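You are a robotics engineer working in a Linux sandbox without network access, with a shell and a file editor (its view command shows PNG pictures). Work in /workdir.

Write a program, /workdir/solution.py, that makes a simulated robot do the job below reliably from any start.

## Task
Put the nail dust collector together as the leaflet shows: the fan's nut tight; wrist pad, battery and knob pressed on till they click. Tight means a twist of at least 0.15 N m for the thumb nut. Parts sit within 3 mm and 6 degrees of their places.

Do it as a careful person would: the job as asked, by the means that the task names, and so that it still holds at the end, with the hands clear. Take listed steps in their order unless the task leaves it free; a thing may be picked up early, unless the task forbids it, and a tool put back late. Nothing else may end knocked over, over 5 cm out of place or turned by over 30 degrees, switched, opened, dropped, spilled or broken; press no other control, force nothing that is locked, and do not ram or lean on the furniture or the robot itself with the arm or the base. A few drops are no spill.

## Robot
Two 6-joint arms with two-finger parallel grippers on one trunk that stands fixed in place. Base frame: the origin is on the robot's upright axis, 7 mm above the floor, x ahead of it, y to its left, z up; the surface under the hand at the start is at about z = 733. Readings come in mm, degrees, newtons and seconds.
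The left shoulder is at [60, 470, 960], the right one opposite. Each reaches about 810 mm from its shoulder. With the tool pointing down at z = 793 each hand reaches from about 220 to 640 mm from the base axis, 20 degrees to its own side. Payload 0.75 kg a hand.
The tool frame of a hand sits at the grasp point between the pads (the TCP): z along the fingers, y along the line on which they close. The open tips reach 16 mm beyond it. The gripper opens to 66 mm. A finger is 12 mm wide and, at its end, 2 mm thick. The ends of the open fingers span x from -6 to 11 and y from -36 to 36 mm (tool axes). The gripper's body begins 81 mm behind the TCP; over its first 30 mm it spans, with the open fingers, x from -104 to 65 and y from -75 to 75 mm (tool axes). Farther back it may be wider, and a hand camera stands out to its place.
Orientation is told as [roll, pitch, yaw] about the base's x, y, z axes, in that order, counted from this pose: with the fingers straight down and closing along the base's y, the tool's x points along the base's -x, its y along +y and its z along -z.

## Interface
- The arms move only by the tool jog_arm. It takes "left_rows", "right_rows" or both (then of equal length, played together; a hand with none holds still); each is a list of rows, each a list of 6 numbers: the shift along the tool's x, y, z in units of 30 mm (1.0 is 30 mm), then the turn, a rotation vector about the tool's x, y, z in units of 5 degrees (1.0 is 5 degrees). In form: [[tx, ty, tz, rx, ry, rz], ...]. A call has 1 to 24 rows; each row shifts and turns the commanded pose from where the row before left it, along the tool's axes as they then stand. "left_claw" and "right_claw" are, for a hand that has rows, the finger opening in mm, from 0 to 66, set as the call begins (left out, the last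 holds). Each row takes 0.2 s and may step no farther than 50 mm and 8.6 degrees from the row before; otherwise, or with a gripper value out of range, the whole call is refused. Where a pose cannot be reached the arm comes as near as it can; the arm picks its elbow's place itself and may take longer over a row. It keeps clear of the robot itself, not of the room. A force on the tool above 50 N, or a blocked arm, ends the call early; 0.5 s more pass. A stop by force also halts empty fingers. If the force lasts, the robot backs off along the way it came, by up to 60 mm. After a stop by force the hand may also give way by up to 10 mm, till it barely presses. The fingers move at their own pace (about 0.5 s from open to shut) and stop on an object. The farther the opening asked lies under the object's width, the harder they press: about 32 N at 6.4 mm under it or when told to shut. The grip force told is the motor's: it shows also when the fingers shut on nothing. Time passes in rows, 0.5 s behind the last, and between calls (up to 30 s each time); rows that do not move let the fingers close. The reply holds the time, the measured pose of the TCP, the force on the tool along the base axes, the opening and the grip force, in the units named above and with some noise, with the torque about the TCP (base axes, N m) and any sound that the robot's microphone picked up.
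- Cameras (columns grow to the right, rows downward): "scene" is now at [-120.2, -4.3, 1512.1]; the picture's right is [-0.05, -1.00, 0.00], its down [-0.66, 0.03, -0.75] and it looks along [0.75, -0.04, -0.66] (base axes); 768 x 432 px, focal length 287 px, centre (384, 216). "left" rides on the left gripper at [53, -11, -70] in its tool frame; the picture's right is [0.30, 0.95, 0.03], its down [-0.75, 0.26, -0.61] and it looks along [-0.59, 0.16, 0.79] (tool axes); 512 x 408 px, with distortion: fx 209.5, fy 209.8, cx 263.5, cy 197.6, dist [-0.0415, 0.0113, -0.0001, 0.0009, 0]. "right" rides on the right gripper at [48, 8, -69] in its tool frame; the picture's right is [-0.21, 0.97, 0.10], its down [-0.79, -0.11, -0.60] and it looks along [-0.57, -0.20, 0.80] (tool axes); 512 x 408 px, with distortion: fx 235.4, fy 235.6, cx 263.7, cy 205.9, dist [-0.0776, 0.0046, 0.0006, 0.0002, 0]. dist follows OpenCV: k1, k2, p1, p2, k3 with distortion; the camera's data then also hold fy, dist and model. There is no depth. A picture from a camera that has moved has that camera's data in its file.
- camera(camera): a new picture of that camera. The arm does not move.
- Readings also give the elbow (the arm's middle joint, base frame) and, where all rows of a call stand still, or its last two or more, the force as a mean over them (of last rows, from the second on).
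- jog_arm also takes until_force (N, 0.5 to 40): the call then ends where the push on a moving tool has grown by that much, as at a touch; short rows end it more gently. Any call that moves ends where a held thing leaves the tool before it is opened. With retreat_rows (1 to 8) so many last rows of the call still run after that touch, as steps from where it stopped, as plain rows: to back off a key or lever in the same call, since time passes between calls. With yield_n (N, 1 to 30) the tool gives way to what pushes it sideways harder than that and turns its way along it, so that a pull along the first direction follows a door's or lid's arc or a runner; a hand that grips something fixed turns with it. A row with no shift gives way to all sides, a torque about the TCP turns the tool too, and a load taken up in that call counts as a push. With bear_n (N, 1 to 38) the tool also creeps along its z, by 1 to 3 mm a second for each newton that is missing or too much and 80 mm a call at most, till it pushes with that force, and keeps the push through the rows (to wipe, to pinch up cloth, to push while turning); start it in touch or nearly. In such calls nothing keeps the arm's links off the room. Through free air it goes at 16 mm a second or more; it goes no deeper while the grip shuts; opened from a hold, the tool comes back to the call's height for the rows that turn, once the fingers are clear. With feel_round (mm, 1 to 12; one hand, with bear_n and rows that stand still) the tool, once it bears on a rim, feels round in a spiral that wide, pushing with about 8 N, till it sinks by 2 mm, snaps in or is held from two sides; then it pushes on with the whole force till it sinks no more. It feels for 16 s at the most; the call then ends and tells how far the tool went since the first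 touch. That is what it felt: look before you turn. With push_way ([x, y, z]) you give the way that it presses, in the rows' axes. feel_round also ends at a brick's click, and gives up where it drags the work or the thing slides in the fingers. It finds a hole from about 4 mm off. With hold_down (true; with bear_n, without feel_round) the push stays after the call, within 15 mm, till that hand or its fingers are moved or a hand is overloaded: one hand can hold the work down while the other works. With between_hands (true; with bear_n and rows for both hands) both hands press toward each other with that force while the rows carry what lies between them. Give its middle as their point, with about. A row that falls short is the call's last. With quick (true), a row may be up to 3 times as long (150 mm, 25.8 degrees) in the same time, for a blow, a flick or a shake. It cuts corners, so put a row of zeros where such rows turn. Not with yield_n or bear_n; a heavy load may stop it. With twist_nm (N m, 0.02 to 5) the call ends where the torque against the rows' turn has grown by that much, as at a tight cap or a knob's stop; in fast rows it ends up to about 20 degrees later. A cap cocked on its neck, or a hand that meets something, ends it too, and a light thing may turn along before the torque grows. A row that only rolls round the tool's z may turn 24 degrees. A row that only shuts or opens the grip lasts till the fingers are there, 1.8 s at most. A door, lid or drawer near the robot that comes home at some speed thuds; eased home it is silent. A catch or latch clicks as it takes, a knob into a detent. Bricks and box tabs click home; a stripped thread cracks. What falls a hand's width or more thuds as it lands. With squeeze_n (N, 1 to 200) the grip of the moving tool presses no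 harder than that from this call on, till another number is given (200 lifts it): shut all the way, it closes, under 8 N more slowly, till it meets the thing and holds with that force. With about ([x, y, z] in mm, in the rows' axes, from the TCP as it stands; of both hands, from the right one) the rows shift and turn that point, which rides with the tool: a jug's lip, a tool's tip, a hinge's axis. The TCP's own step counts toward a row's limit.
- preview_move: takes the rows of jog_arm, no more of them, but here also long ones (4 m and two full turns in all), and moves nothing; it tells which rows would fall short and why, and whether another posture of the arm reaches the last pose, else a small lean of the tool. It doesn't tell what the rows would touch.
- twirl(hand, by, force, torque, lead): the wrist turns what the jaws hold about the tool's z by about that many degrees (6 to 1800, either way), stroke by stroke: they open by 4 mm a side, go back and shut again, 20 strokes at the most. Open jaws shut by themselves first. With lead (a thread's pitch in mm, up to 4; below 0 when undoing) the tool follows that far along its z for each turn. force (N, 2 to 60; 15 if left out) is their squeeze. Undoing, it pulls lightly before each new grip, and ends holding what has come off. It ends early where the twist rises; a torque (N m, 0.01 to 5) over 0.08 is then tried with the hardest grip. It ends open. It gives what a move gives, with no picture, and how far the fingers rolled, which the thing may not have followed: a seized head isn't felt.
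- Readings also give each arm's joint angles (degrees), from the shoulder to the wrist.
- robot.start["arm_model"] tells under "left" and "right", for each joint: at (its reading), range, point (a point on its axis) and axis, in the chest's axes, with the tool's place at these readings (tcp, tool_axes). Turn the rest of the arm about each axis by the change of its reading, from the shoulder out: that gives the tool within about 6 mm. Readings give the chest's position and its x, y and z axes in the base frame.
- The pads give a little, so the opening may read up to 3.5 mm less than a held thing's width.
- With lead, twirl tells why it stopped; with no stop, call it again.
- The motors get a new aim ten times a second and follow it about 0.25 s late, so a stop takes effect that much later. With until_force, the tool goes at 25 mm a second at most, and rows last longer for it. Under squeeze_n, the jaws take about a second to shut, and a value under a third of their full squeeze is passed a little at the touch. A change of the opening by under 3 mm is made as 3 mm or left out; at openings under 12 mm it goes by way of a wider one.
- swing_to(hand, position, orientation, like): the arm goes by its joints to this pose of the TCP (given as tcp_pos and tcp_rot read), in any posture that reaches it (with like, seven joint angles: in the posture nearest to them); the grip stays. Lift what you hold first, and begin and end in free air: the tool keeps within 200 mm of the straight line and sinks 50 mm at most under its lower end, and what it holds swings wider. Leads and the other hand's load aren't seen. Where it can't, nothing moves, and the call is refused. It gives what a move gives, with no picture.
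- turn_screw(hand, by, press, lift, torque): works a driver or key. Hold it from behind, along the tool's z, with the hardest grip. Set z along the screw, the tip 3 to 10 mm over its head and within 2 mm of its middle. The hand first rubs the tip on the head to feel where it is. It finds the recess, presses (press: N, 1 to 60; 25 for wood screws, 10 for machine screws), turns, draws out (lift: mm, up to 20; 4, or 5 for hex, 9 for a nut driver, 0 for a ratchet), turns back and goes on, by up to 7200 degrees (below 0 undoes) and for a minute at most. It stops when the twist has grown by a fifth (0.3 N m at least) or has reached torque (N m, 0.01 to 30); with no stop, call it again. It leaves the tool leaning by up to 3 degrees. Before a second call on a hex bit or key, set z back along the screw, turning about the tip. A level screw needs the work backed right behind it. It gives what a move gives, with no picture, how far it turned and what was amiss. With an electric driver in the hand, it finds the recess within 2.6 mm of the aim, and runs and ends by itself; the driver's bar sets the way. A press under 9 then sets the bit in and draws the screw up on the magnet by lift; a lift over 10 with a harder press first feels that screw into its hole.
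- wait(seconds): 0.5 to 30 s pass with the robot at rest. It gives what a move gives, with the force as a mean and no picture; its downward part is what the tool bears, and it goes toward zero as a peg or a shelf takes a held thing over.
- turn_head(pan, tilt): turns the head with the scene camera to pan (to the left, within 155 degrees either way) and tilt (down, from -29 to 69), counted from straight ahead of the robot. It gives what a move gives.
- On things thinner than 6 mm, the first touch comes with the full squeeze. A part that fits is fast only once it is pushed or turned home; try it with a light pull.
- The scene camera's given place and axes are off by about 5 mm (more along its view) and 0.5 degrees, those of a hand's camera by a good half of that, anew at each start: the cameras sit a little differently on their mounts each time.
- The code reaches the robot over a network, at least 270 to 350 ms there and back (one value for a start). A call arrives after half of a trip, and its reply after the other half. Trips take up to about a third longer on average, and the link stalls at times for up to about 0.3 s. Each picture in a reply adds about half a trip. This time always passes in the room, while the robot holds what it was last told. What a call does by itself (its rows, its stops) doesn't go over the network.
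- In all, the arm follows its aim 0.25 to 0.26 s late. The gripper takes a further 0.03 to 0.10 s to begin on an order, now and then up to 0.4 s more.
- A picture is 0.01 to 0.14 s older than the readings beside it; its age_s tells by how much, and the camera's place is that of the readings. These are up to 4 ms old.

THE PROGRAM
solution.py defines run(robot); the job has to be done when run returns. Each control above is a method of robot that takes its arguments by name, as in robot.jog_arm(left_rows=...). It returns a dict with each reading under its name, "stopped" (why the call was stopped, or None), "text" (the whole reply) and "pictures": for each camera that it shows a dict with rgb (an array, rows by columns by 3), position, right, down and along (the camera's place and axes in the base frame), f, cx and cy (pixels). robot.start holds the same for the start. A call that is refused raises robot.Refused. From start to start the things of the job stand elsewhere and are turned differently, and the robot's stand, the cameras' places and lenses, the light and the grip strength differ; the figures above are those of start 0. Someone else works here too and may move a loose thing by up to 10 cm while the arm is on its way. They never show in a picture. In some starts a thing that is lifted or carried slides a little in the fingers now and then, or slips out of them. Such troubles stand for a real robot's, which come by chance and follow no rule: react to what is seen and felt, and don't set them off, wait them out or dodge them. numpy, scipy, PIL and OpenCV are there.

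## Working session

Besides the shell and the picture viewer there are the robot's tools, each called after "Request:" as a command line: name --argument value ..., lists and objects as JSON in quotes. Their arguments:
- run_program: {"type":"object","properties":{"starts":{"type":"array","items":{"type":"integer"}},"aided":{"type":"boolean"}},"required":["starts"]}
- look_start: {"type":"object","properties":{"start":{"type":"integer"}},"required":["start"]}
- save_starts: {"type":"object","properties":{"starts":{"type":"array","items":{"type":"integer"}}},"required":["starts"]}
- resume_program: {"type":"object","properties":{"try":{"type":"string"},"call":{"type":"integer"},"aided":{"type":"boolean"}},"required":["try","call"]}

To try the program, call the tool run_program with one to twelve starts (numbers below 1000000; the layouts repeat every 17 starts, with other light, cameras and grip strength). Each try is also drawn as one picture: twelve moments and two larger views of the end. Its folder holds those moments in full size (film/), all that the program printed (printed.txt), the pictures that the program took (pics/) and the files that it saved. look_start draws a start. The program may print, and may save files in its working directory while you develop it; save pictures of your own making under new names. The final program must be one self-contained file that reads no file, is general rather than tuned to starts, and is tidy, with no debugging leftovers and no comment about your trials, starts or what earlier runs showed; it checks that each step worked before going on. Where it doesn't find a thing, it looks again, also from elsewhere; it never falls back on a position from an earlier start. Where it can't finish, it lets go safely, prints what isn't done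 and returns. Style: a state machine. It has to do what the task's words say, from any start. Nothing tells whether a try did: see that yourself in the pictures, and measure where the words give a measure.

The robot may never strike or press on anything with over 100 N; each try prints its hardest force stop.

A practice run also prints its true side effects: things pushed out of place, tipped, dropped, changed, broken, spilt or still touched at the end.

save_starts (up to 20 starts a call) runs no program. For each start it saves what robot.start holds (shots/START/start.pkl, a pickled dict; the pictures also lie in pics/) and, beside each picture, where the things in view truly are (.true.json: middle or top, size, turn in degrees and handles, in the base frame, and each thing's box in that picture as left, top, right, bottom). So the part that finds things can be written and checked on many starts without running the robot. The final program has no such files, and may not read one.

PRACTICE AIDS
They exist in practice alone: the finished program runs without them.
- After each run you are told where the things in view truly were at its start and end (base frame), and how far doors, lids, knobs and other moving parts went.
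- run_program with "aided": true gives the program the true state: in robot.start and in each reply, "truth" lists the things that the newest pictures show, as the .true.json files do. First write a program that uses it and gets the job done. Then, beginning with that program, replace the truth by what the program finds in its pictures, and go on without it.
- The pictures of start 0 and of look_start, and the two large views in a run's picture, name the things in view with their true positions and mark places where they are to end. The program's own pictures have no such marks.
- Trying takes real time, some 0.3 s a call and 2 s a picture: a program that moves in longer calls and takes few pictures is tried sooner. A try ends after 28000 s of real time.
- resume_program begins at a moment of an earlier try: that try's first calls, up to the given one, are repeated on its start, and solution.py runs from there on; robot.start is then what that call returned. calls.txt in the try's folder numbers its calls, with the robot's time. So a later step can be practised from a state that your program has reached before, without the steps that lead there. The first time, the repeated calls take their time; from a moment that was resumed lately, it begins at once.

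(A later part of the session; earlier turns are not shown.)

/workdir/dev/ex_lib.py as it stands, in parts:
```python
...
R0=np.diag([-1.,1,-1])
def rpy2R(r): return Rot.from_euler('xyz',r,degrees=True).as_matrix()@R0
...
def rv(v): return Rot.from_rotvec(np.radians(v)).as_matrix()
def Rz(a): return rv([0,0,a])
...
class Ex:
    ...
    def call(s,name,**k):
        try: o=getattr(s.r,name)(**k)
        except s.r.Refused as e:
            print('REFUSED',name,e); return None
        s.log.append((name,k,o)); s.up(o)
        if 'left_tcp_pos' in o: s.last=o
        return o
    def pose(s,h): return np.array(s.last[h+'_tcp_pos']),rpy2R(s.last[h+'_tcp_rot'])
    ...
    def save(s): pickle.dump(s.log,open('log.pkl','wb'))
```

View /workdir/pics/b.png

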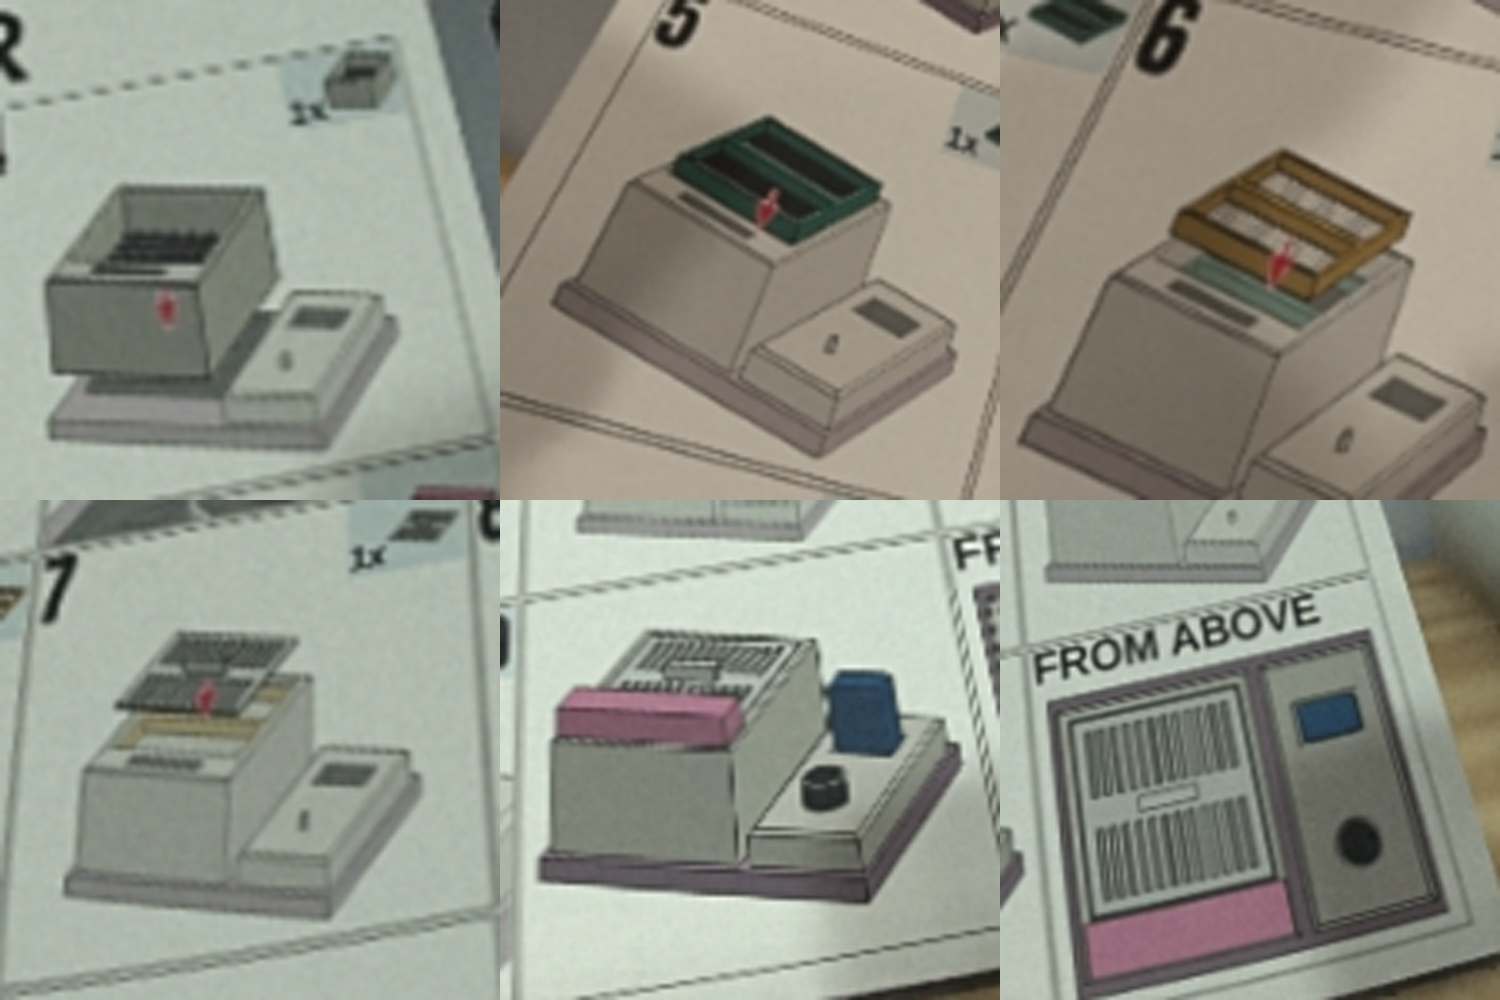

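View /workdir/runs/002_start0/film.png

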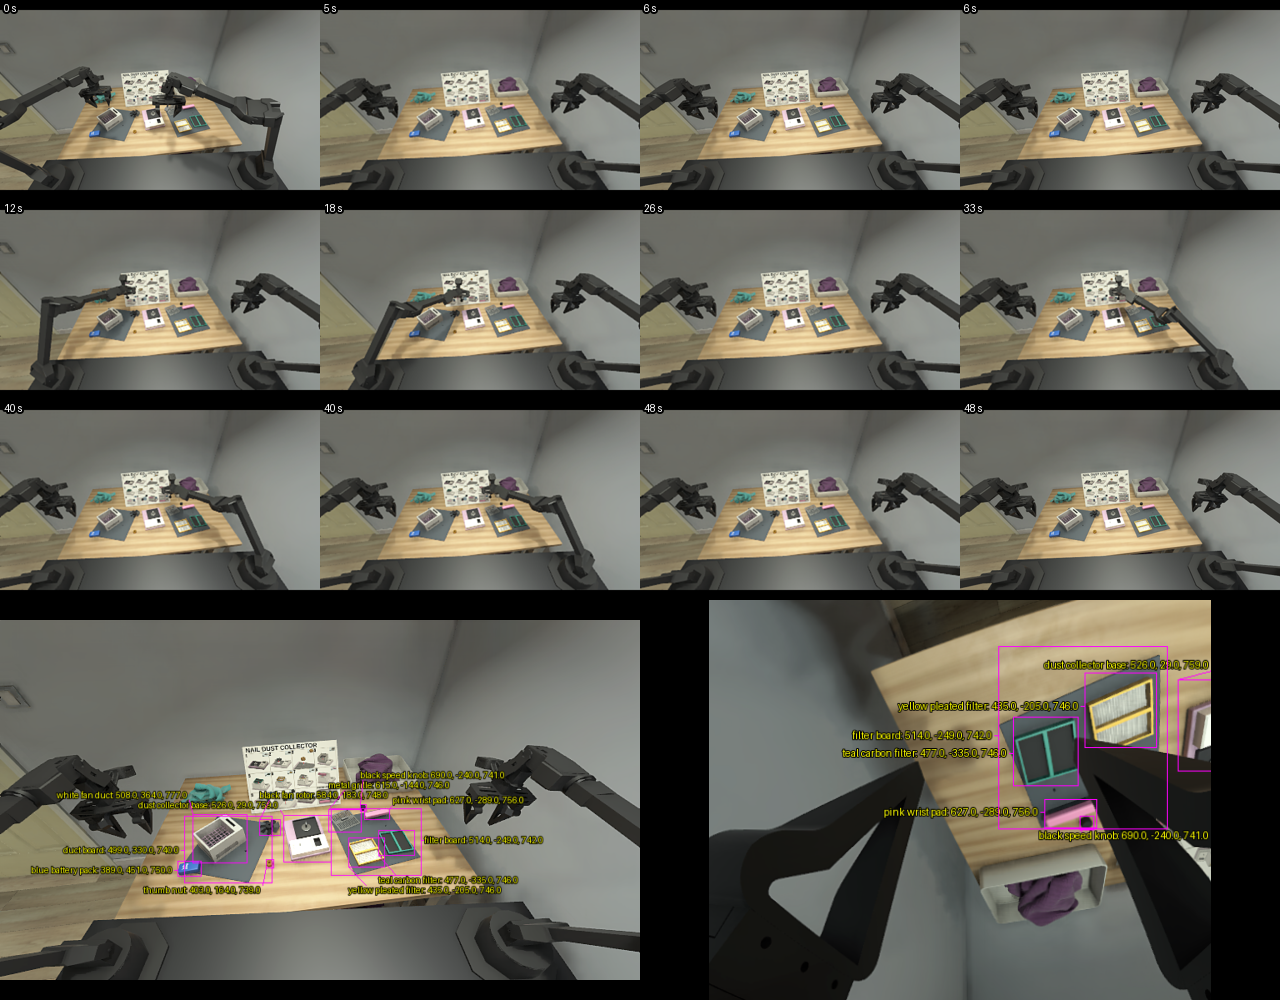

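```bash
cd /workdir; python3 -c "
import pickle,numpy as np
L=pickle.load(open('runs/002_start0/log.pkl','rb'))
base=set(l.split(':')[0] for l in L[0][2]['text'].split('\n'))
for n,k,o in L:
    if n=='jog_arm':
        h='left' if 'left_rows' in k else 'right'
        print(h,len(k[h+'_rows']),o['time'],o[h+'_tcp_pos'],o[h+'_joint angles'],[l for l in o['text'].split('\n') if l.split(':')[0] not in base and 'allow' not in l])
print(list(L[1][2]))
"
```

```text
right 14 3.5 [301.8, -448.0, 1046.6] [4.7, -21.5, 0.0, 114.3, 0.7, 88.0, 4.4] []
left 6 5.5 [303.0, 448.1, 1047.6] [4.9, -21.6, 0.0, 114.2, 0.4, 87.7, 4.8] []
left 16 9.9 [674.7, 196.1, 1011.9] [27.0, 34.0, 0.0, 64.9, -21.0, 29.1, 25.6] []
left 3 11.8 [656.0, 187.1, 938.4] [28.8, 35.5, 0.0, 78.1, -45.7, 15.9, 52.6] []
left 3 13.6 [631.0, 189.2, 860.1] [29.9, 39.4, 0.0, 87.8, -98.5, 12.1, 107.6] []
left 7 16.3 [677.6, 89.4, 999.6] [36.4, 52.2, 0.0, 34.1, -25.5, 44.6, 30.5] []
left 3 18.2 [650.3, 90.0, 904.1] [38.1, 49.3, 0.0, 57.3, -41.6, 29.6, 52.0] []
left 2 19.9 [632.5, 89.9, 866.6] [39.1, 48.7, 0.0, 67.8, -62.8, 22.0, 75.6] []
left 5 22.3 [595.5, 89.0, 990.4] [45.7, 39.6, 0.0, 59.5, -50.6, 49.2, 67.8] []
left 16 26.4 [301.2, 450.5, 1055.4] [2.9, -23.5, 0.0, 114.2, 2.1, 87.4, 2.8] []
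right 20 31.0 [643.3, -56.1, 1018.5] [41.0, 58.7, 0.0, 15.4, -23.7, 61.4, 30.6] ['right hand out of reach, approached as far as the arm can: row 19 (row 19: the arm is stretched; short by 27.0 mm and 3.0 degrees)']
right 4 33.0 [648.7, -11.5, 927.5] [44.0, 68.9, 0.0, 15.1, -31.1, 49.6, 39.2] []
right 3 34.9 [630.4, -11.1, 836.0] [45.3, 66.2, 0.0, 37.6, -44.9, 35.8, 57.5] []
right 7 37.6 [677.3, -87.9, 999.6] [36.3, 52.0, 0.0, 34.3, -24.6, 44.0, 30.6] []
right 3 39.5 [653.5, -91.7, 936.0] [37.8, 46.5, 0.0, 57.7, -41.8, 29.3, 52.1] []
right 3 41.4 [633.9, -88.1, 893.8] [39.2, 46.3, 0.0, 68.0, -62.9, 22.1, 75.5] []
right 4 43.5 [598.1, -89.3, 964.9] [45.4, 42.0, 0.0, 59.1, -50.0, 49.2, 67.6] []
right 16 47.5 [301.0, -449.0, 1053.9] [3.5, -23.6, 0.0, 114.6, 1.9, 87.0, 3.3] []
['stopped', 'text', 'time', 'left_tcp_pos', 'left_tcp_rot', 'left_wrist_force', 'left_moment', 'left_grip_width', 'left_finger_force', 'left_joint angles', 'left_elbow', 'right_tcp_pos', 'right_tcp_rot', 'right_wrist_force', 'right_moment', 'right_grip_width', 'right_finger_force', 'right_joint angles', 'right_elbow', "right joints allow a turn about the tool's z of", 'chest position', 'chest axes', 'head pan, tilt', 'truth', 'pictures']
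```

```bash
cd /workdir/dev; cat >> ex_lib.py <<'EOF'
def Ry(a): return rv([0,a,0])
def Rx(a): return rv([a,0,0])
RT=np.array([[0,0,1.],[0,1,0],[-1,0,0]])
SG={'left':-1,'right':1}
def SH(h): return np.array([60,-470.*SG[h],960.1])
def fk(h,q):
    s=SG[h]
    R=Rz(s*q[0])@Ry(q[1]); p=SH(h)+R@[59.55,0,300]
    R=R@Ry(q[3]-90); p=p+R@[300,0,0]
    R=R@Rx(s*q[4])@Ry(q[5])@Rx(s*q[6]); p=p+R@[199.8,0,0]
    return p,R@RT
def ik(h,p,R,lim=598):
    s=SG[h]; w=np.array(p)-R[:,2]*199.8-SH(h)
    a=np.degrees(np.arctan2(w[1],w[0])); r=np.hypot(w[0],w[1]); d=np.linalg.norm(w)
    L1=np.hypot(59.55,300); L2=300
    if d>lim or d<150: return None
    el=np.degrees(np.arctan2(w[2],r))
    A=np.degrees(np.arccos((L1*L1+d*d-L2*L2)/(2*L1*d))); B=np.degrees(np.arccos((L2*L2+d*d-L1*L1)/(2*L2*d)))
    q2=np.degrees(np.arctan2(300,59.55))-el-A; q4=90-q2-(el-B)
    M=(Rz(a)@Ry(q2+q4-90)).T@R@RT.T
    e=Rot.from_matrix(M).as_euler('XYX',degrees=True)
    q=np.array([s*a,q2,0,q4,s*e[0],e[1],s*e[2]])
    if q2>68 or q[5]>124 or q[5]<12 or abs(q[6])>172 or abs(q[4])>172: return None
    return q
def jgo(e,h,P,R,claw=None,quiet=False):
    """joint-space move, commanded pose tracked"""
    if not hasattr(e,'cmd'): e.cmd={k:e.pose(k) for k in SG}
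    p0,Rc=e.cmd[h]; q0=ik(h,p0,Rc,605); q1=ik(h,P,R)
    if q0 is None: q0=np.array(e.last[h+'_joint angles'])
    if q1 is None: print('no ik',P); return None
    n=1
    while True:
        path=[(p0,Rc)]+[fk(h,q0+(q1-q0)*i/n) for i in range(1,n+1)]
        rows=[list(a[1].T@(b[0]-a[0])/30)+list(Rot.from_matrix(a[1].T@b[1]).as_rotvec(degrees=True)/5) for a,b in zip(path,path[1:])]
        A=np.array(rows)
        if np.linalg.norm(A[:,:3],axis=1).max()<1.2 and np.linalg.norm(A[:,3:],axis=1).max()<1.65: break
        n+=1
    rows=A.tolist()+[[0]*6]
    for i in range(0,len(rows),24):
        a={h+'_rows':rows[i:i+24]}
        if claw is not None: a[h+'_claw']=claw
        o=e.call('jog_arm',**a)
    e.cmd[h]=(np.array(P,float),R); o['cmd']=(h,np.array(P,float),R)
    p,Rm=e.pose(h)
    if not quiet: print('go',h,np.round(P),'err',np.round(p-P,1),'dq',np.round(np.array(o[h+'_joint angles'])-q1,1),o['stopped'],'F',o[h+'_wrist_force'])
    return o
def view(e,h,C,roll,tilt,dist,side=0):
    """tool aimed at C from dist, leaning outward by tilt, rolled by roll"""
    C=np.array(C,float); d=C-SH(h); a=np.degrees(np.arctan2(d[1],d[0]))
    for t in range(tilt,70,3):
        R=Rz(a)@Rx(side)@Ry(-t)@R0@Rz(roll); P=C-R[:,2]*dist-R[:,0]*15
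        if ik(h,P,R,590) is not None: break
    if jgo(e,h,P,R,quiet=True) is not None: e.call('camera',camera=h)
def home(e,h): jgo(e,h,[300,-450*SG[h],1050],R0,quiet=True)
EOF
cat > ex2.py <<'EOF'
def run(robot):
    e=Ex(robot)
    for h in SG: home(e,h)
    e.call('camera',camera='scene')
    T=dict(e.truth)
    for h in SG:
        for n,t in T.items():
            if n=='leaflet' or 'board' in n: continue
            if 'base' not in n and t['centre'][1]*SG[h]>0: continue
            C=np.array(t['centre']); C[2]=t['foot_top_z'][1]
            d=max(45,max(t['size'])*0.6)
            for roll,tilt,side in ((0,0,0),(0,35,0),(90,10,20),(165,0,0),(-90,10,-20)):
                view(e,h,C+[0,0,10*(tilt>0)],roll,tilt,d+(20 if tilt else 0),side)
            view(e,h,C,0,0,170)
        home(e,h)
    print([o['stopped'] for _,_,o in e.log if o['stopped']])
    e.save()
EOF
cat ex_lib.py ex2.py > ../solution.py
python3 -c "
from ex_lib import *
for i in range(0,20,3):
    d=pickle.load(open(f'../shots/{i}/start.pkl','rb'))
    for h in SG:
        m=d['arm_model'][h]; p,R=fk(h,m['at']); c=d['pictures'][h]; Rt=rpy2R(d[h+'_tcp_rot'])
        print(i,h,np.round(p-m['tcp']-d['chest position'],1),np.round(ik(h,p,R)-m['at'],1).max(),np.round(Rt.T@(c['position']-d[h+'_tcp_pos'])),np.round(Rt.T@c['along'],2),np.round(Rt.T@c['right'],2),c['f'],c['rgb'].shape,c['dist'][:2])
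    c=d['pictures']['scene']; print('    ',c['position'],c['f'],c['rgb'].shape,d['head pan, tilt'])
"
```

```text
0 left [-0.1 -0.1 -0. ] 0.0 [ 53. -12. -71.] [-0.59  0.16  0.79] [0.3  0.95 0.03] 209.5 (408, 512, 3) [-0.0415  0.0113]
0 right [-0.1 -0.1 -0.1] 0.0 [ 47.   8. -69.] [-0.57 -0.2   0.8 ] [-0.21  0.97  0.1 ] 235.4 (408, 512, 3) [-0.0776  0.0046]
     [-120.2   -4.3 1512.1] 286.8 (432, 768, 3) [-2.9, 41.2]
3 left [ 0.   0.3 -0. ] -0.0 [ 49. -19. -73.] [-0.61  0.1   0.78] [0.23 0.97 0.06] 197.7 (408, 512, 3) [-0.058   0.0336]
3 right [0.  0.2 0.1] 0.0 [ 49.  15. -69.] [-0.51 -0.11  0.85] [-0.22  0.97 -0.  ] 215.6 (408, 512, 3) [-0.0419  0.0015]
     [-124.7  -14.9 1506.2] 354.8 (432, 768, 3) [-10.3, 45.2]
6 left [-0.1 -0.1  0.1] 0.0 [ 50. -19. -73.] [-0.52  0.19  0.83] [0.35 0.94 0.  ] 207.8 (408, 512, 3) [-0.0865  0.0151]
6 right [-0.1 -0.1  0. ] 0.0 [ 47.  13. -68.] [-0.62 -0.1   0.78] [-0.23  0.97 -0.06] 180.9 (408, 512, 3) [-0.0271  0.0248]
     [-129.     4.  1497.8] 285.6 (432, 768, 3) [2.9, 51.2]
9 left [ 0.1  0.1 -0.1] -0.0 [ 49. -10. -75.] [-0.58  0.1   0.81] [0.19 0.98 0.02] 211.2 (408, 512, 3) [-0.0964  0.0227]
9 right [ 0.1  0.1 -0.1] 0.0 [ 47.   9. -71.] [-0.53 -0.2   0.82] [-0.25  0.97  0.07] 212.7 (408, 512, 3) [-0.0325 -0.0045]
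     [-140.4    7.8 1485.1] 344.5 (432, 768, 3) [6.7, 61.1]
12 left [-0.1 -0.1  0.1] 0.0 [ 48. -19. -75.] [-0.64  0.14  0.75] [ 0.16  0.99 -0.04] 186.8 (408, 512, 3) [-0.0256  0.0009]
12 right [-0.2 -0.1  0. ] -0.0 [ 49.  12. -73.] [-0.53 -0.16  0.83] [-0.2   0.98  0.06] 217.2 (408, 512, 3) [-0.0248 -0.0039]
     [-127.3  -14.5 1502.1] 327.7 (432, 768, 3) [-10.3, 48.1]
15 left [-0.  -0.1  0.1] 0.0 [ 55. -13. -72.] [-0.57  0.1   0.81] [ 0.17  0.99 -0.  ] 227.8 (408, 512, 3) [-0.0455  0.0029]
15 right [-0.1 -0.2 -0. ] 0.0 [ 54.   8. -71.] [-0.61 -0.17  0.77] [-0.33  0.94 -0.05] 180.2 (408, 512, 3) [-0.0197  0.0125]
     [-127.3  -13.8 1501.8] 339.7 (432, 768, 3) [-9.8, 48.2]
18 left [-0.2 -0.1  0.1] -0.0 [ 57. -10. -74.] [-0.6   0.13  0.79] [0.28 0.96 0.06] 209.4 (408, 512, 3) [-0.0268  0.0058]
18 right [-0.2 -0.   0.1] -0.0 [ 54.  15. -74.] [-0.53 -0.15  0.84] [-0.34  0.94 -0.04] 188.5 (408, 512, 3) [-0.0589  0.0193]
     [-129.8    8.3 1497.2] 319.4 (432, 768, 3) [6.1, 51.6]
```

Request:
run_program --starts '[7]' --aided true

```text
start 7: the program ran to its end; ended at 293 s after 140 calls; force stops 0; side effects: none; picture: runs/003_start7/film.png
truly, at the start (base frame, mm): dust collector base middle [368.0, -100.0, 772.0], turned 108.0 degrees; black fan rotor middle [578.0, 143.0, 761.0], turned 144.0 degrees; white fan duct middle [488.0, 333.0, 789.0], turned 140.0 degrees; teal carbon filter middle [381.0, -331.0, 759.0], turned -166.0 degrees; yellow pleated filter middle [425.0, -468.0, 759.0], turned -77.0 degrees; metal grille middle [546.0, -219.0, 758.0], turned -69.0 degrees; thumb nut middle [378.0, 127.0, 758.0], turned 135.0 degrees; pink wrist pad middle [550.0, -299.0, 767.0], turned 161.0 degrees; blue battery pack middle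 [341.0, 181.0, 763.0], turned -32.0 degrees; black speed knob middle [667.0, -406.0, 754.0], turned -105.0 degrees; duct board middle [465.0, 215.0, 753.0], turned -89.0 degrees; filter board middle [485.0, -379.0, 755.0], turned -76.0 degrees
truly, at the end (base frame, mm): dust collector base middle [368.0, -100.0, 772.0], turned 108.0 degrees; black fan rotor middle [578.0, 143.0, 761.0], turned 144.0 degrees; white fan duct middle [488.0, 333.0, 789.0], turned 140.0 degrees; teal carbon filter middle [381.0, -331.0, 759.0], turned -166.0 degrees; yellow pleated filter middle [425.0, -468.0, 759.0], turned -77.0 degrees; metal grille middle [546.0, -219.0, 758.0], turned -69.0 degrees; thumb nut middle [378.0, 127.0, 758.0], turned 135.0 degrees; pink wrist pad middle [550.0, -299.0, 767.0], turned 161.0 degrees; blue battery pack middle [341.0, 181.0, 763.0], turned -32.0 degrees; black speed knob middle [667.0, -406.0, 754.0], turned -105.0 degrees; filter board middle [485.0, -379.0, 755.0], turned -76.0 degrees; duct board middle [465.0, 215.0, 753.0], turned -89.0 degrees
no ik [340.84619031 167.07470668 812.25718639]
no ik [302.90422745 220.18034971 823.25718639]
no ik [ 318.08926704 -358.24171925  820.87628529]
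no ik [ 356.44541968 -468.37564154  820.87628529]
[]
```

```bash
cd /workdir/dev; cat > tl.py <<'EOF'
import pickle,numpy as np,cv2,glob
def load(n):
    d=glob.glob(f'/workdir/runs/{n:03d}_start*')[0]
    return pickle.load(open(d+'/log.pkl','rb'))
def shots(L):
    out=[];last=L[0][2]
    for n,k,o in L:
        if 'left_tcp_pos' in o: last=o
        if n=='camera':
            c=dict(o['pictures'][k['camera']]); c['name']=k['camera']; c['state']=last; c['truth']=o.get('truth'); out.append(c)
    return out
def sheet(ims,cols,path,labels=None,size=None):
    if size is None: size=ims[0].shape[1::-1]
    w,h=size; rows=(len(ims)+cols-1)//cols
    W=np.zeros((rows*h,cols*w,3),np.uint8)
    for i,im in enumerate(ims):
        t=cv2.resize(im,(w,h),interpolation=cv2.INTER_AREA if im.shape[1]>w else cv2.INTER_CUBIC)
        if t.ndim==2: t=cv2.cvtColor(t,cv2.COLOR_GRAY2RGB)
        t=np.ascontiguousarray(t)
        cv2.putText(t,str(labels[i] if labels is not None else i),(4,16),cv2.FONT_HERSHEY_SIMPLEX,0.5,(255,0,0),1)
        W[i//cols*h:i//cols*h+h,i%cols*w:i%cols*w+w]=t
    cv2.imwrite('/workdir/pics/'+path,W[:,:,::-1])
def gam(im,g=0.7): return (255*(im/255.)**g).astype(np.uint8)
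EOF
python3 -c "
from tl import *
S=shots(load(3)); print(len(S),[i for i,s in enumerate(S) if s['name']=='right'][0])
def sh(I,p): sheet([gam(S[i]['rgb'][:330]) for i in I],4,p,I)
sh(list(range(1,17)),'a.png')
print(S[1]['truth'])
"
```

```text
63 29
[{'name': 'dust collector base', 'centre': [368.0, -100.0, 772.0], 'size': [201.0, 152.0, 52.0], 'yaw': 108.0, 'tilt': 0, 'foot_top_z': [746.0, 798.0]}, {'name': 'black fan rotor', 'centre': [578.0, 143.0, 761.0], 'size': [84.0, 85.0, 19.0], 'yaw': 144.0, 'tilt': 0, 'foot_top_z': [752.0, 770.0]}, {'name': 'white fan duct', 'centre': [488.0, 333.0, 789.0], 'size': [117.0, 139.0, 74.0], 'yaw': 140.0, 'tilt': 0, 'foot_top_z': [752.0, 826.0]}, {'name': 'teal carbon filter', 'centre': [381.0, -331.0, 759.0], 'size': [100.0, 100.0, 15.0], 'yaw': -166.0, 'tilt': 0, 'foot_top_z': [752.0, 767.0]}, {'name': 'yellow pleated filter', 'centre': [425.0, -468.0, 759.0], 'size': [100.0, 100.0, 15.0], 'yaw': -77.0, 'tilt': 0, 'foot_top_z': [752.0, 767.0]}, {'name': 'metal grille', 'centre': [546.0, -219.0, 758.0], 'size': [100.0, 100.0, 15.0], 'yaw': -69.0, 'tilt': 5, 'foot_top_z': [746.0, 771.0]}, {'name': 'thumb nut', 'centre': [378.0, 127.0, 758.0], 'size': [26.0, 26.0, 12.0], 'yaw': 135.0, 'tilt': 0, 'foot_top_z': [752.0, 764.0]}, {'name': 'pink wrist pad', 'centre': [550.0, -299.0, 767.0], 'size': [112.0, 26.0, 31.0], 'yaw': 161.0, 'tilt': 0, 'foot_top_z': [752.0, 782.0]}, {'name': 'blue battery pack', 'centre': [341.0, 181.0, 763.0], 'size': [37.0, 22.0, 65.0], 'yaw': -32.0, 'tilt': 91, 'foot_top_z': [751.0, 775.0]}, {'name': 'black speed knob', 'centre': [667.0, -406.0, 754.0], 'size': [26.0, 26.0, 17.0], 'yaw': -105.0, 'tilt': 0, 'foot_top_z': [746.0, 763.0]}, {'name': 'filter board', 'centre': [485.0, -379.0, 755.0], 'size': [265.0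, 279.0, 18.0], 'yaw': -76.0, 'tilt': 0, 'foot_top_z': [746.0, 764.0]}, {'name': 'duct board', 'centre': [465.0, 215.0, 753.0], 'size': [265.0, 279.0, 14.0], 'yaw': -89.0, 'tilt': 0, 'foot_top_z': [746.0, 760.0]}, {'name': 'leaflet', 'centre': [775.0, -81.0, 879.0], 'size': [420.0, 193.0, 265.0], 'yaw': -91.0, 'tilt': 0, 'foot_top_z': [746.0, 1011.0]}]
```

View /workdir/pics/a.png

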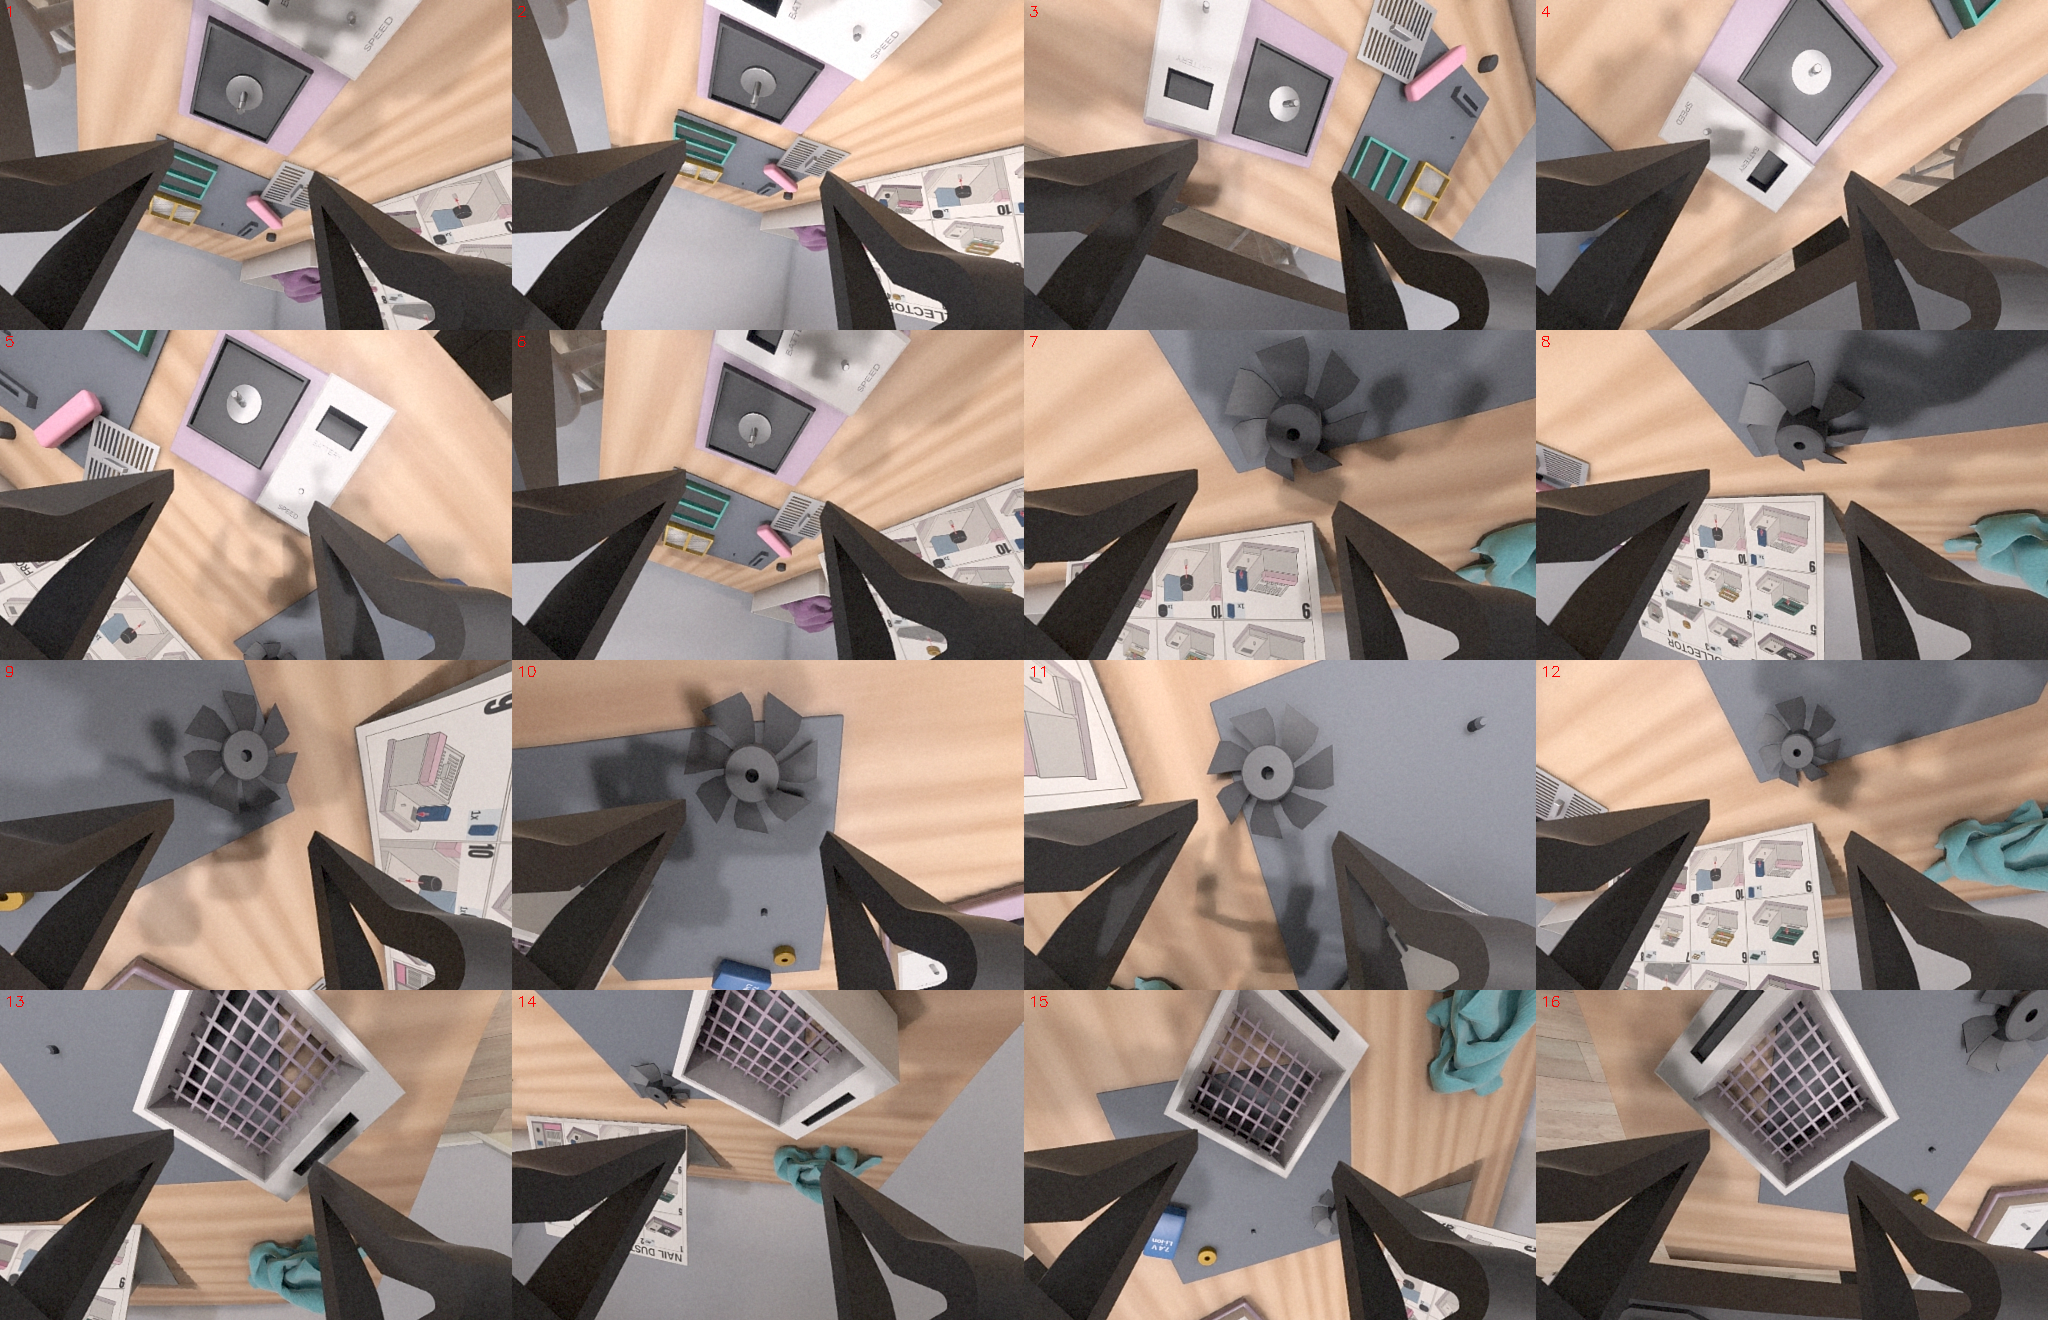

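```bash
cd /workdir/dev; python3 -c "
from tl import *
S=shots(load(3))
def sh(I,p): sheet([gam(S[i]['rgb'][:220,130:390]) for i in I],6,p,I,(325,275))
sh([19,20,21,24,25,26,35,36,37,40,41,42,45,46,47,51,52,53,54,55,57,58,59,60],'a.png')
"
```

```text
(no output)
```

View /workdir/pics/a.png

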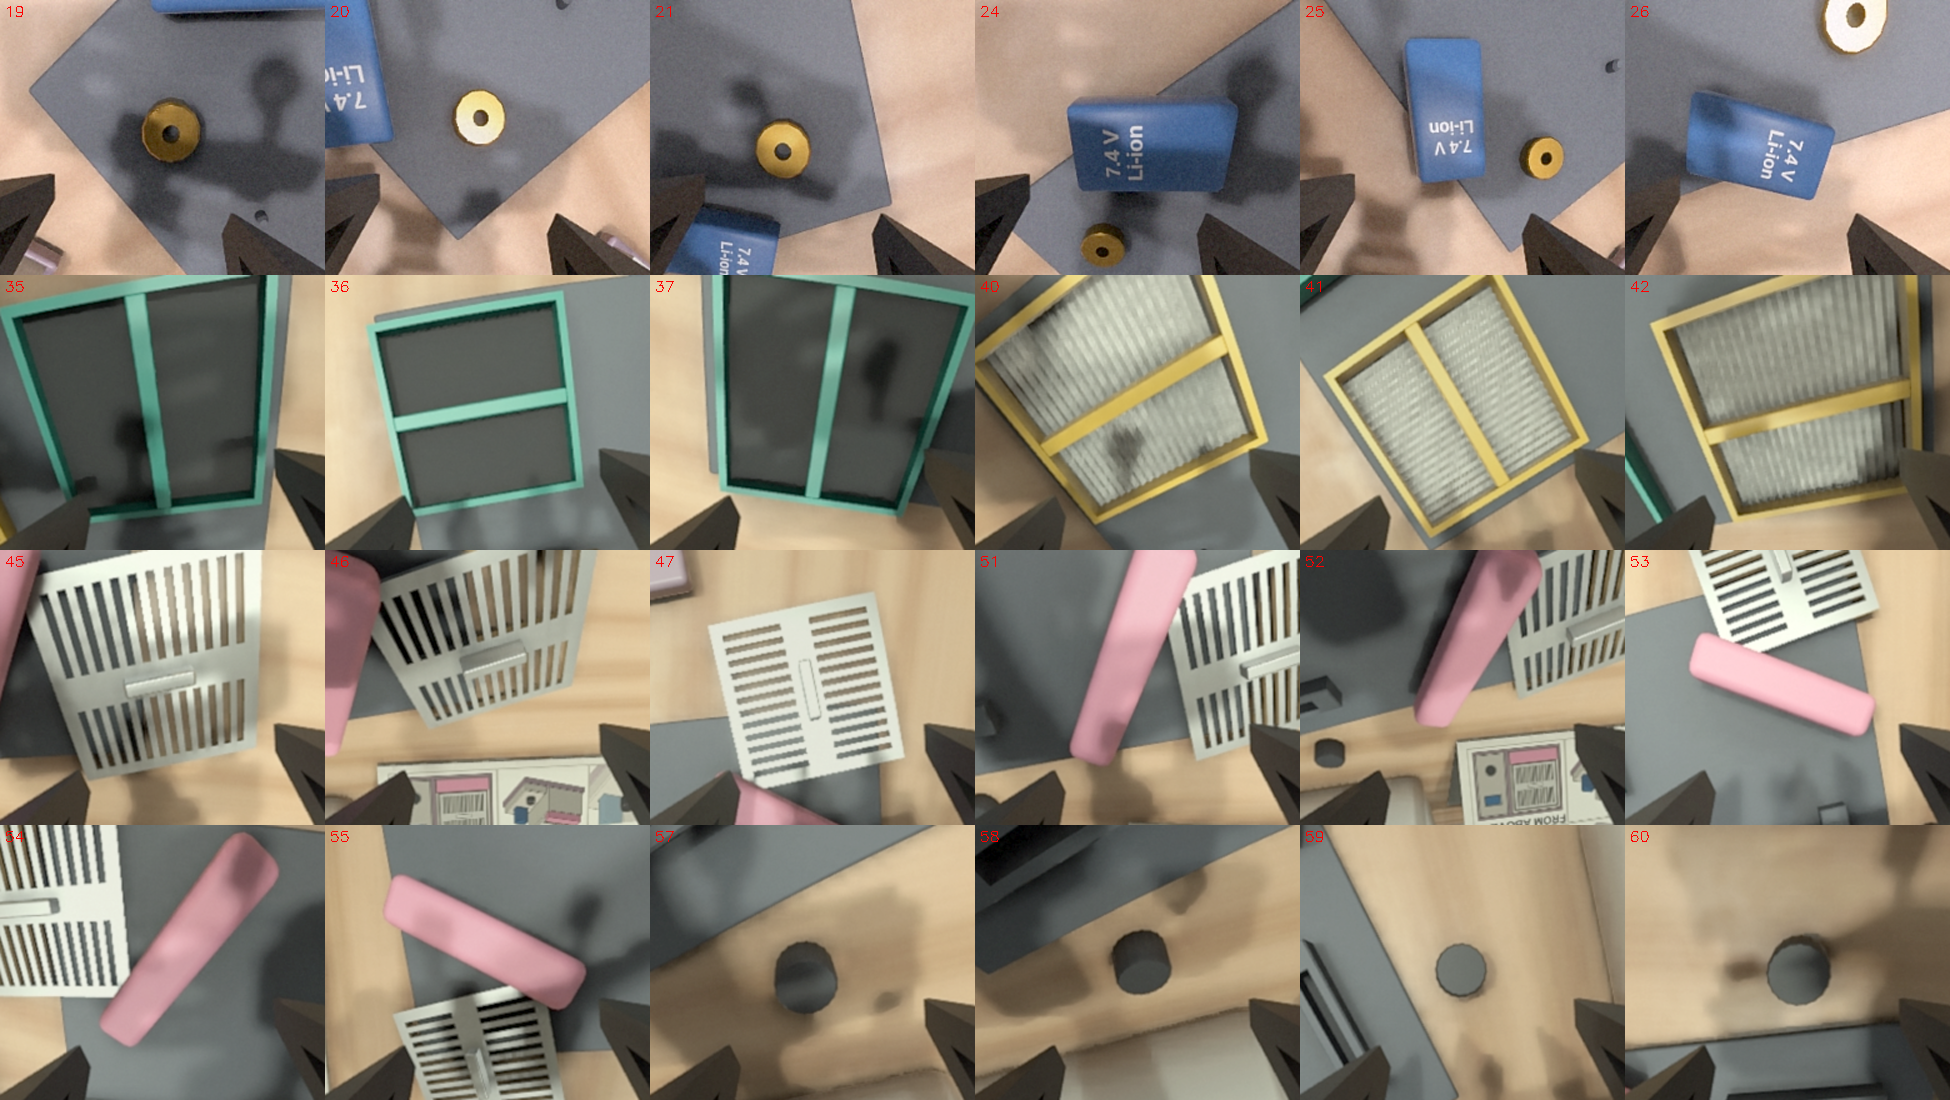

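```bash
cd /workdir/dev; cat >> tl.py <<'EOF'
def zoom(im,x0,y0,w,h,z=4,grid=20):
    t=cv2.resize(np.ascontiguousarray(im[y0:y0+h,x0:x0+w]),None,fx=z,fy=z,interpolation=cv2.INTER_CUBIC)
    if grid:
        for x in range(-(-x0//grid)*grid,x0+w,grid):
            X=int((x-x0+.5)*z); cv2.line(t,(X,0),(X,8),(255,0,0),1); cv2.putText(t,str(x),(X-10,20),0,0.35,(255,0,0),1)
            for y in range(-(-y0//grid)*grid,y0+h,grid): cv2.circle(t,(X,int((y-y0+.5)*z)),1,(255,0,0),-1)
        for y in range(-(-y0//grid)*grid,y0+h,grid):
            Y=int((y-y0+.5)*z); cv2.putText(t,str(y),(0,Y+4),0,0.35,(255,0,0),1)
    return t
EOF
python3 -c "
from tl import *
S=shots(load(3))
sheet([zoom(S[5]['rgb'],160,0,250,210),zoom(S[29]['rgb'],110,0,250,210)],2,'a.png')
"
```

```text
(no output)
```

View /workdir/pics/a.png

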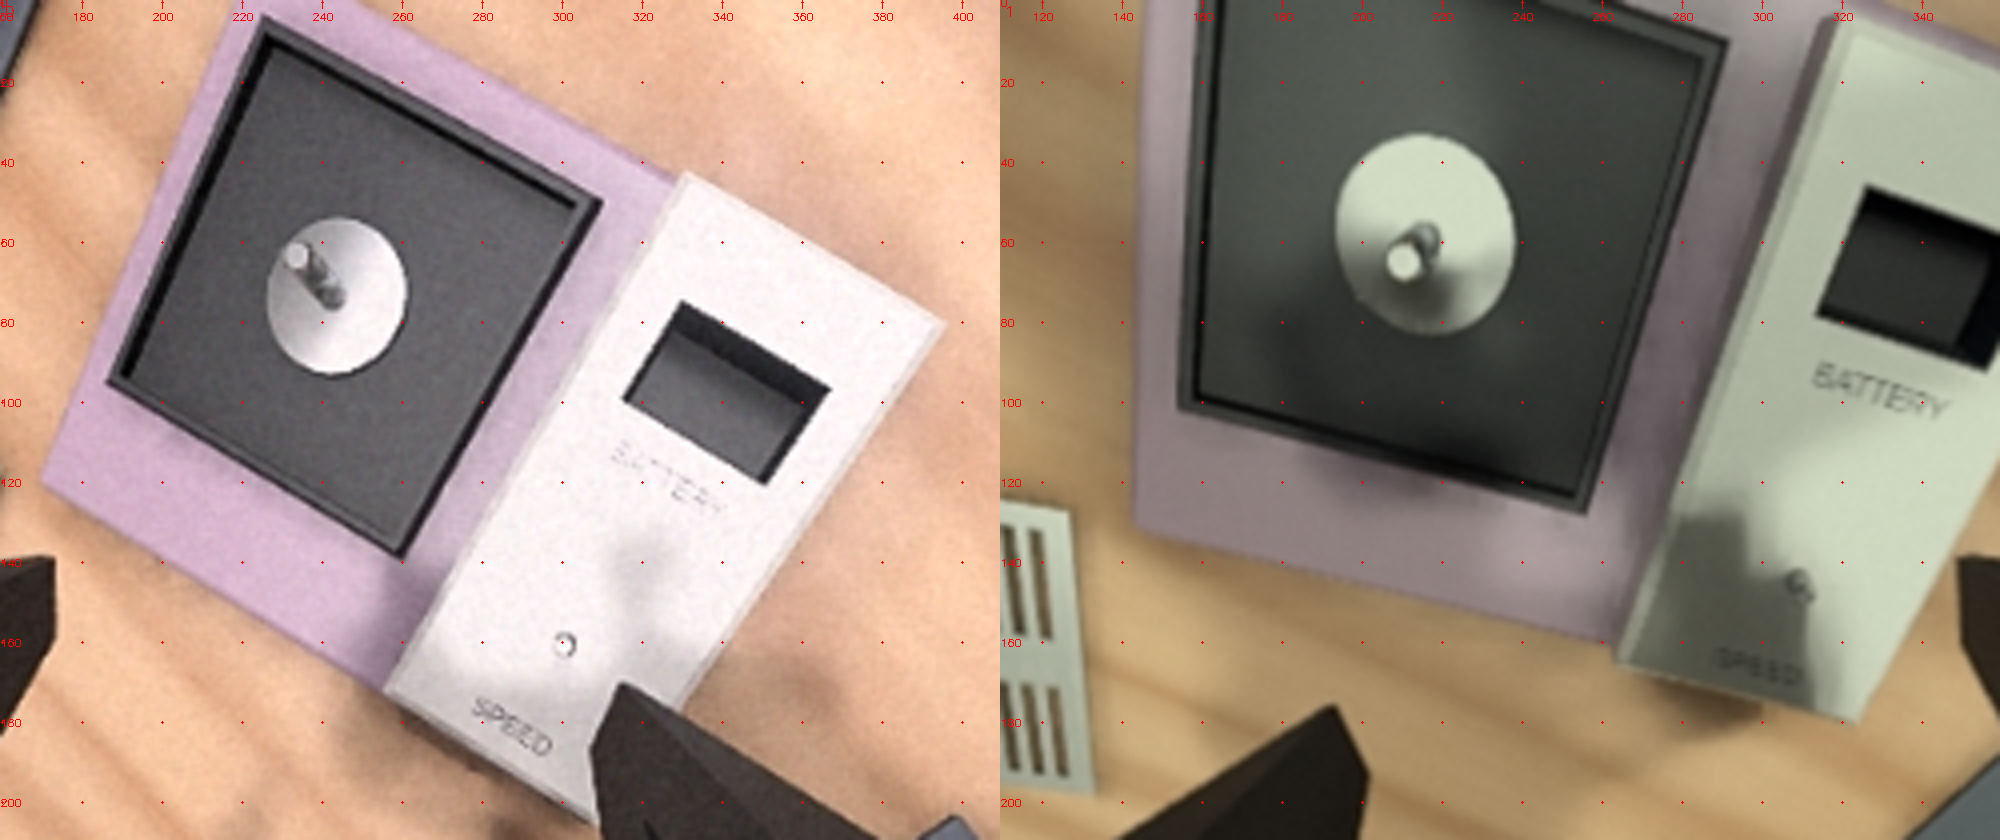

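```bash
cd /workdir/dev; cat > click1.py <<'EOF'
from tl import *; from ex_lib import *
from scipy.optimize import least_squares
np.set_printoptions(precision=1,suppress=True,linewidth=160)
S=shots(load(3))
def proj(c,R,p,X):
    Y=(X-p)@R; x,y=Y[:,0]/Y[:,2],Y[:,1]/Y[:,2]; k=c['dist']; r=x*x+y*y; d=1+k[0]*r+k[1]*r*r
    return np.c_[c['f']*(x*d+2*k[2]*x*y+k[3]*(r+2*x*x))+c['cx'],c['fy']*(y*d+k[2]*(r+2*y*y)+2*k[3]*x*y)+c['cy']]
g0=dict(cx=-38,cy=12,a=52,zr=18,wx=66,wy=40,wa=20,wb=12,zc=32,x0=32,x1=100,y1=74,zp=12,zd=20,kx=66,ky=-35,zk=42)
def pts(g):
    locals().update(g); G=type('G',(),g)
    return dict(A=[G.cx-G.a,G.cy+G.a,G.zr],B=[G.cx+G.a,G.cy+G.a,G.zr],C=[G.cx+G.a,G.cy-G.a,G.zr],D=[G.cx-G.a,G.cy-G.a,G.zr],
     Bb=[G.cx+G.a,G.cy+G.a,G.zp],Cb=[G.cx+G.a,G.cy-G.a,G.zp],
     w1=[G.wx-G.wa,G.wy+G.wb,G.zc],w2=[G.wx+G.wa,G.wy+G.wb,G.zc],w3=[G.wx+G.wa,G.wy-G.wb,G.zc],w4=[G.wx-G.wa,G.wy-G.wb,G.zc],
     c1=[G.x0,G.y1,G.zc-1],c2=[G.x1,G.y1,G.zc-1],c3=[G.x1,-G.y1,G.zc-1],c4=[G.x0,-G.y1,G.zc-1],p=[-103.5,-78.5,G.zp-1],d=[G.cx,G.cy,G.zd],s=[G.cx,G.cy,53.5],k=[G.kx,G.ky,G.zk],kf=[G.kx,G.ky,G.zc])
obs={5:(160,dict(A=(267,14),Bb=(603,202),B=(592,201),Cb=(403,560),D=(106,382),w1=(682,300),w2=(832,388),w3=(766,486),w4=(622,399),c1=(686,172),c2=(945,324),c4=(385,692),p=(42,484),d=(338,296),s=(297,257),k=(562,645))),
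29:(110-250,dict(B=(1729,42),C=(1587,515),D=(1177,409),w1=(1868,184),w4=(1815,315),w3=(1988,372),c4=(1618,657),c3=(1858,722),c1=(1838,18),p=(1135,528),d=(1427,238),s=(1403,263),k=(1800,595),kf=(1797,578)))}
sc=201/208; Rb=Rz(108); pb=np.array([368,-100,746.])
def res(x):
    g=dict(zip(g0,x[12:])); P=pts(g); r=[]
    for j,(i,(x0,o)) in enumerate(obs.items()):
        c=S[i]; R=rv(x[6*j:6*j+3])@np.c_[c['right'],c['down'],c['along']]; p=c['position']+x[6*j+3:6*j+6]
        X=np.array([P[k] for k in o])*sc@Rb.T+pb; U=np.array(list(o.values()))/4-.5+[x0,0]
        r+=list((proj(c,R,p,X)-U).ravel())
    return np.r_[r,x[:12]*0.005,(x[12:]-list(g0.values()))*0.02]
o=least_squares(res,np.r_[np.zeros(12),list(g0.values())])
print(o.x[:12],{k:round(float(v),1) for k,v in zip(g0,o.x[12:])},np.abs(o.fun).max(),o.fun.std())
EOF
python3 click1.py; python3 -c "
from tl import *
S=shots(load(3))
sheet([zoom(S[13]['rgb'],125,0,290,220,3),zoom(gam(S[8]['rgb'],0.5),190,20,150,130,5,0)],2,'a.png',size=(870,660))
"
```

```text
[ -2.5  -1.7   1.3 -11.7   3.8   4.8   1.5  -0.5  -0.8  -5.4   2.2   0.9] {'cx': -39.3, 'cy': 11.5, 'a': 51.8, 'zr': 24.2, 'wx': 66.1, 'wy': 35.1, 'wa': 20.6, 'wb': 12.9, 'zc': 39.2, 'x0': 30.0, 'x1': 100.2, 'y1': 71.6, 'zp': 19.7, 'zd': 21.2, 'kx': 65.7, 'ky': -35.7, 'zk': 48.5} 1.9419623586965145 0.39929359748450305
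```

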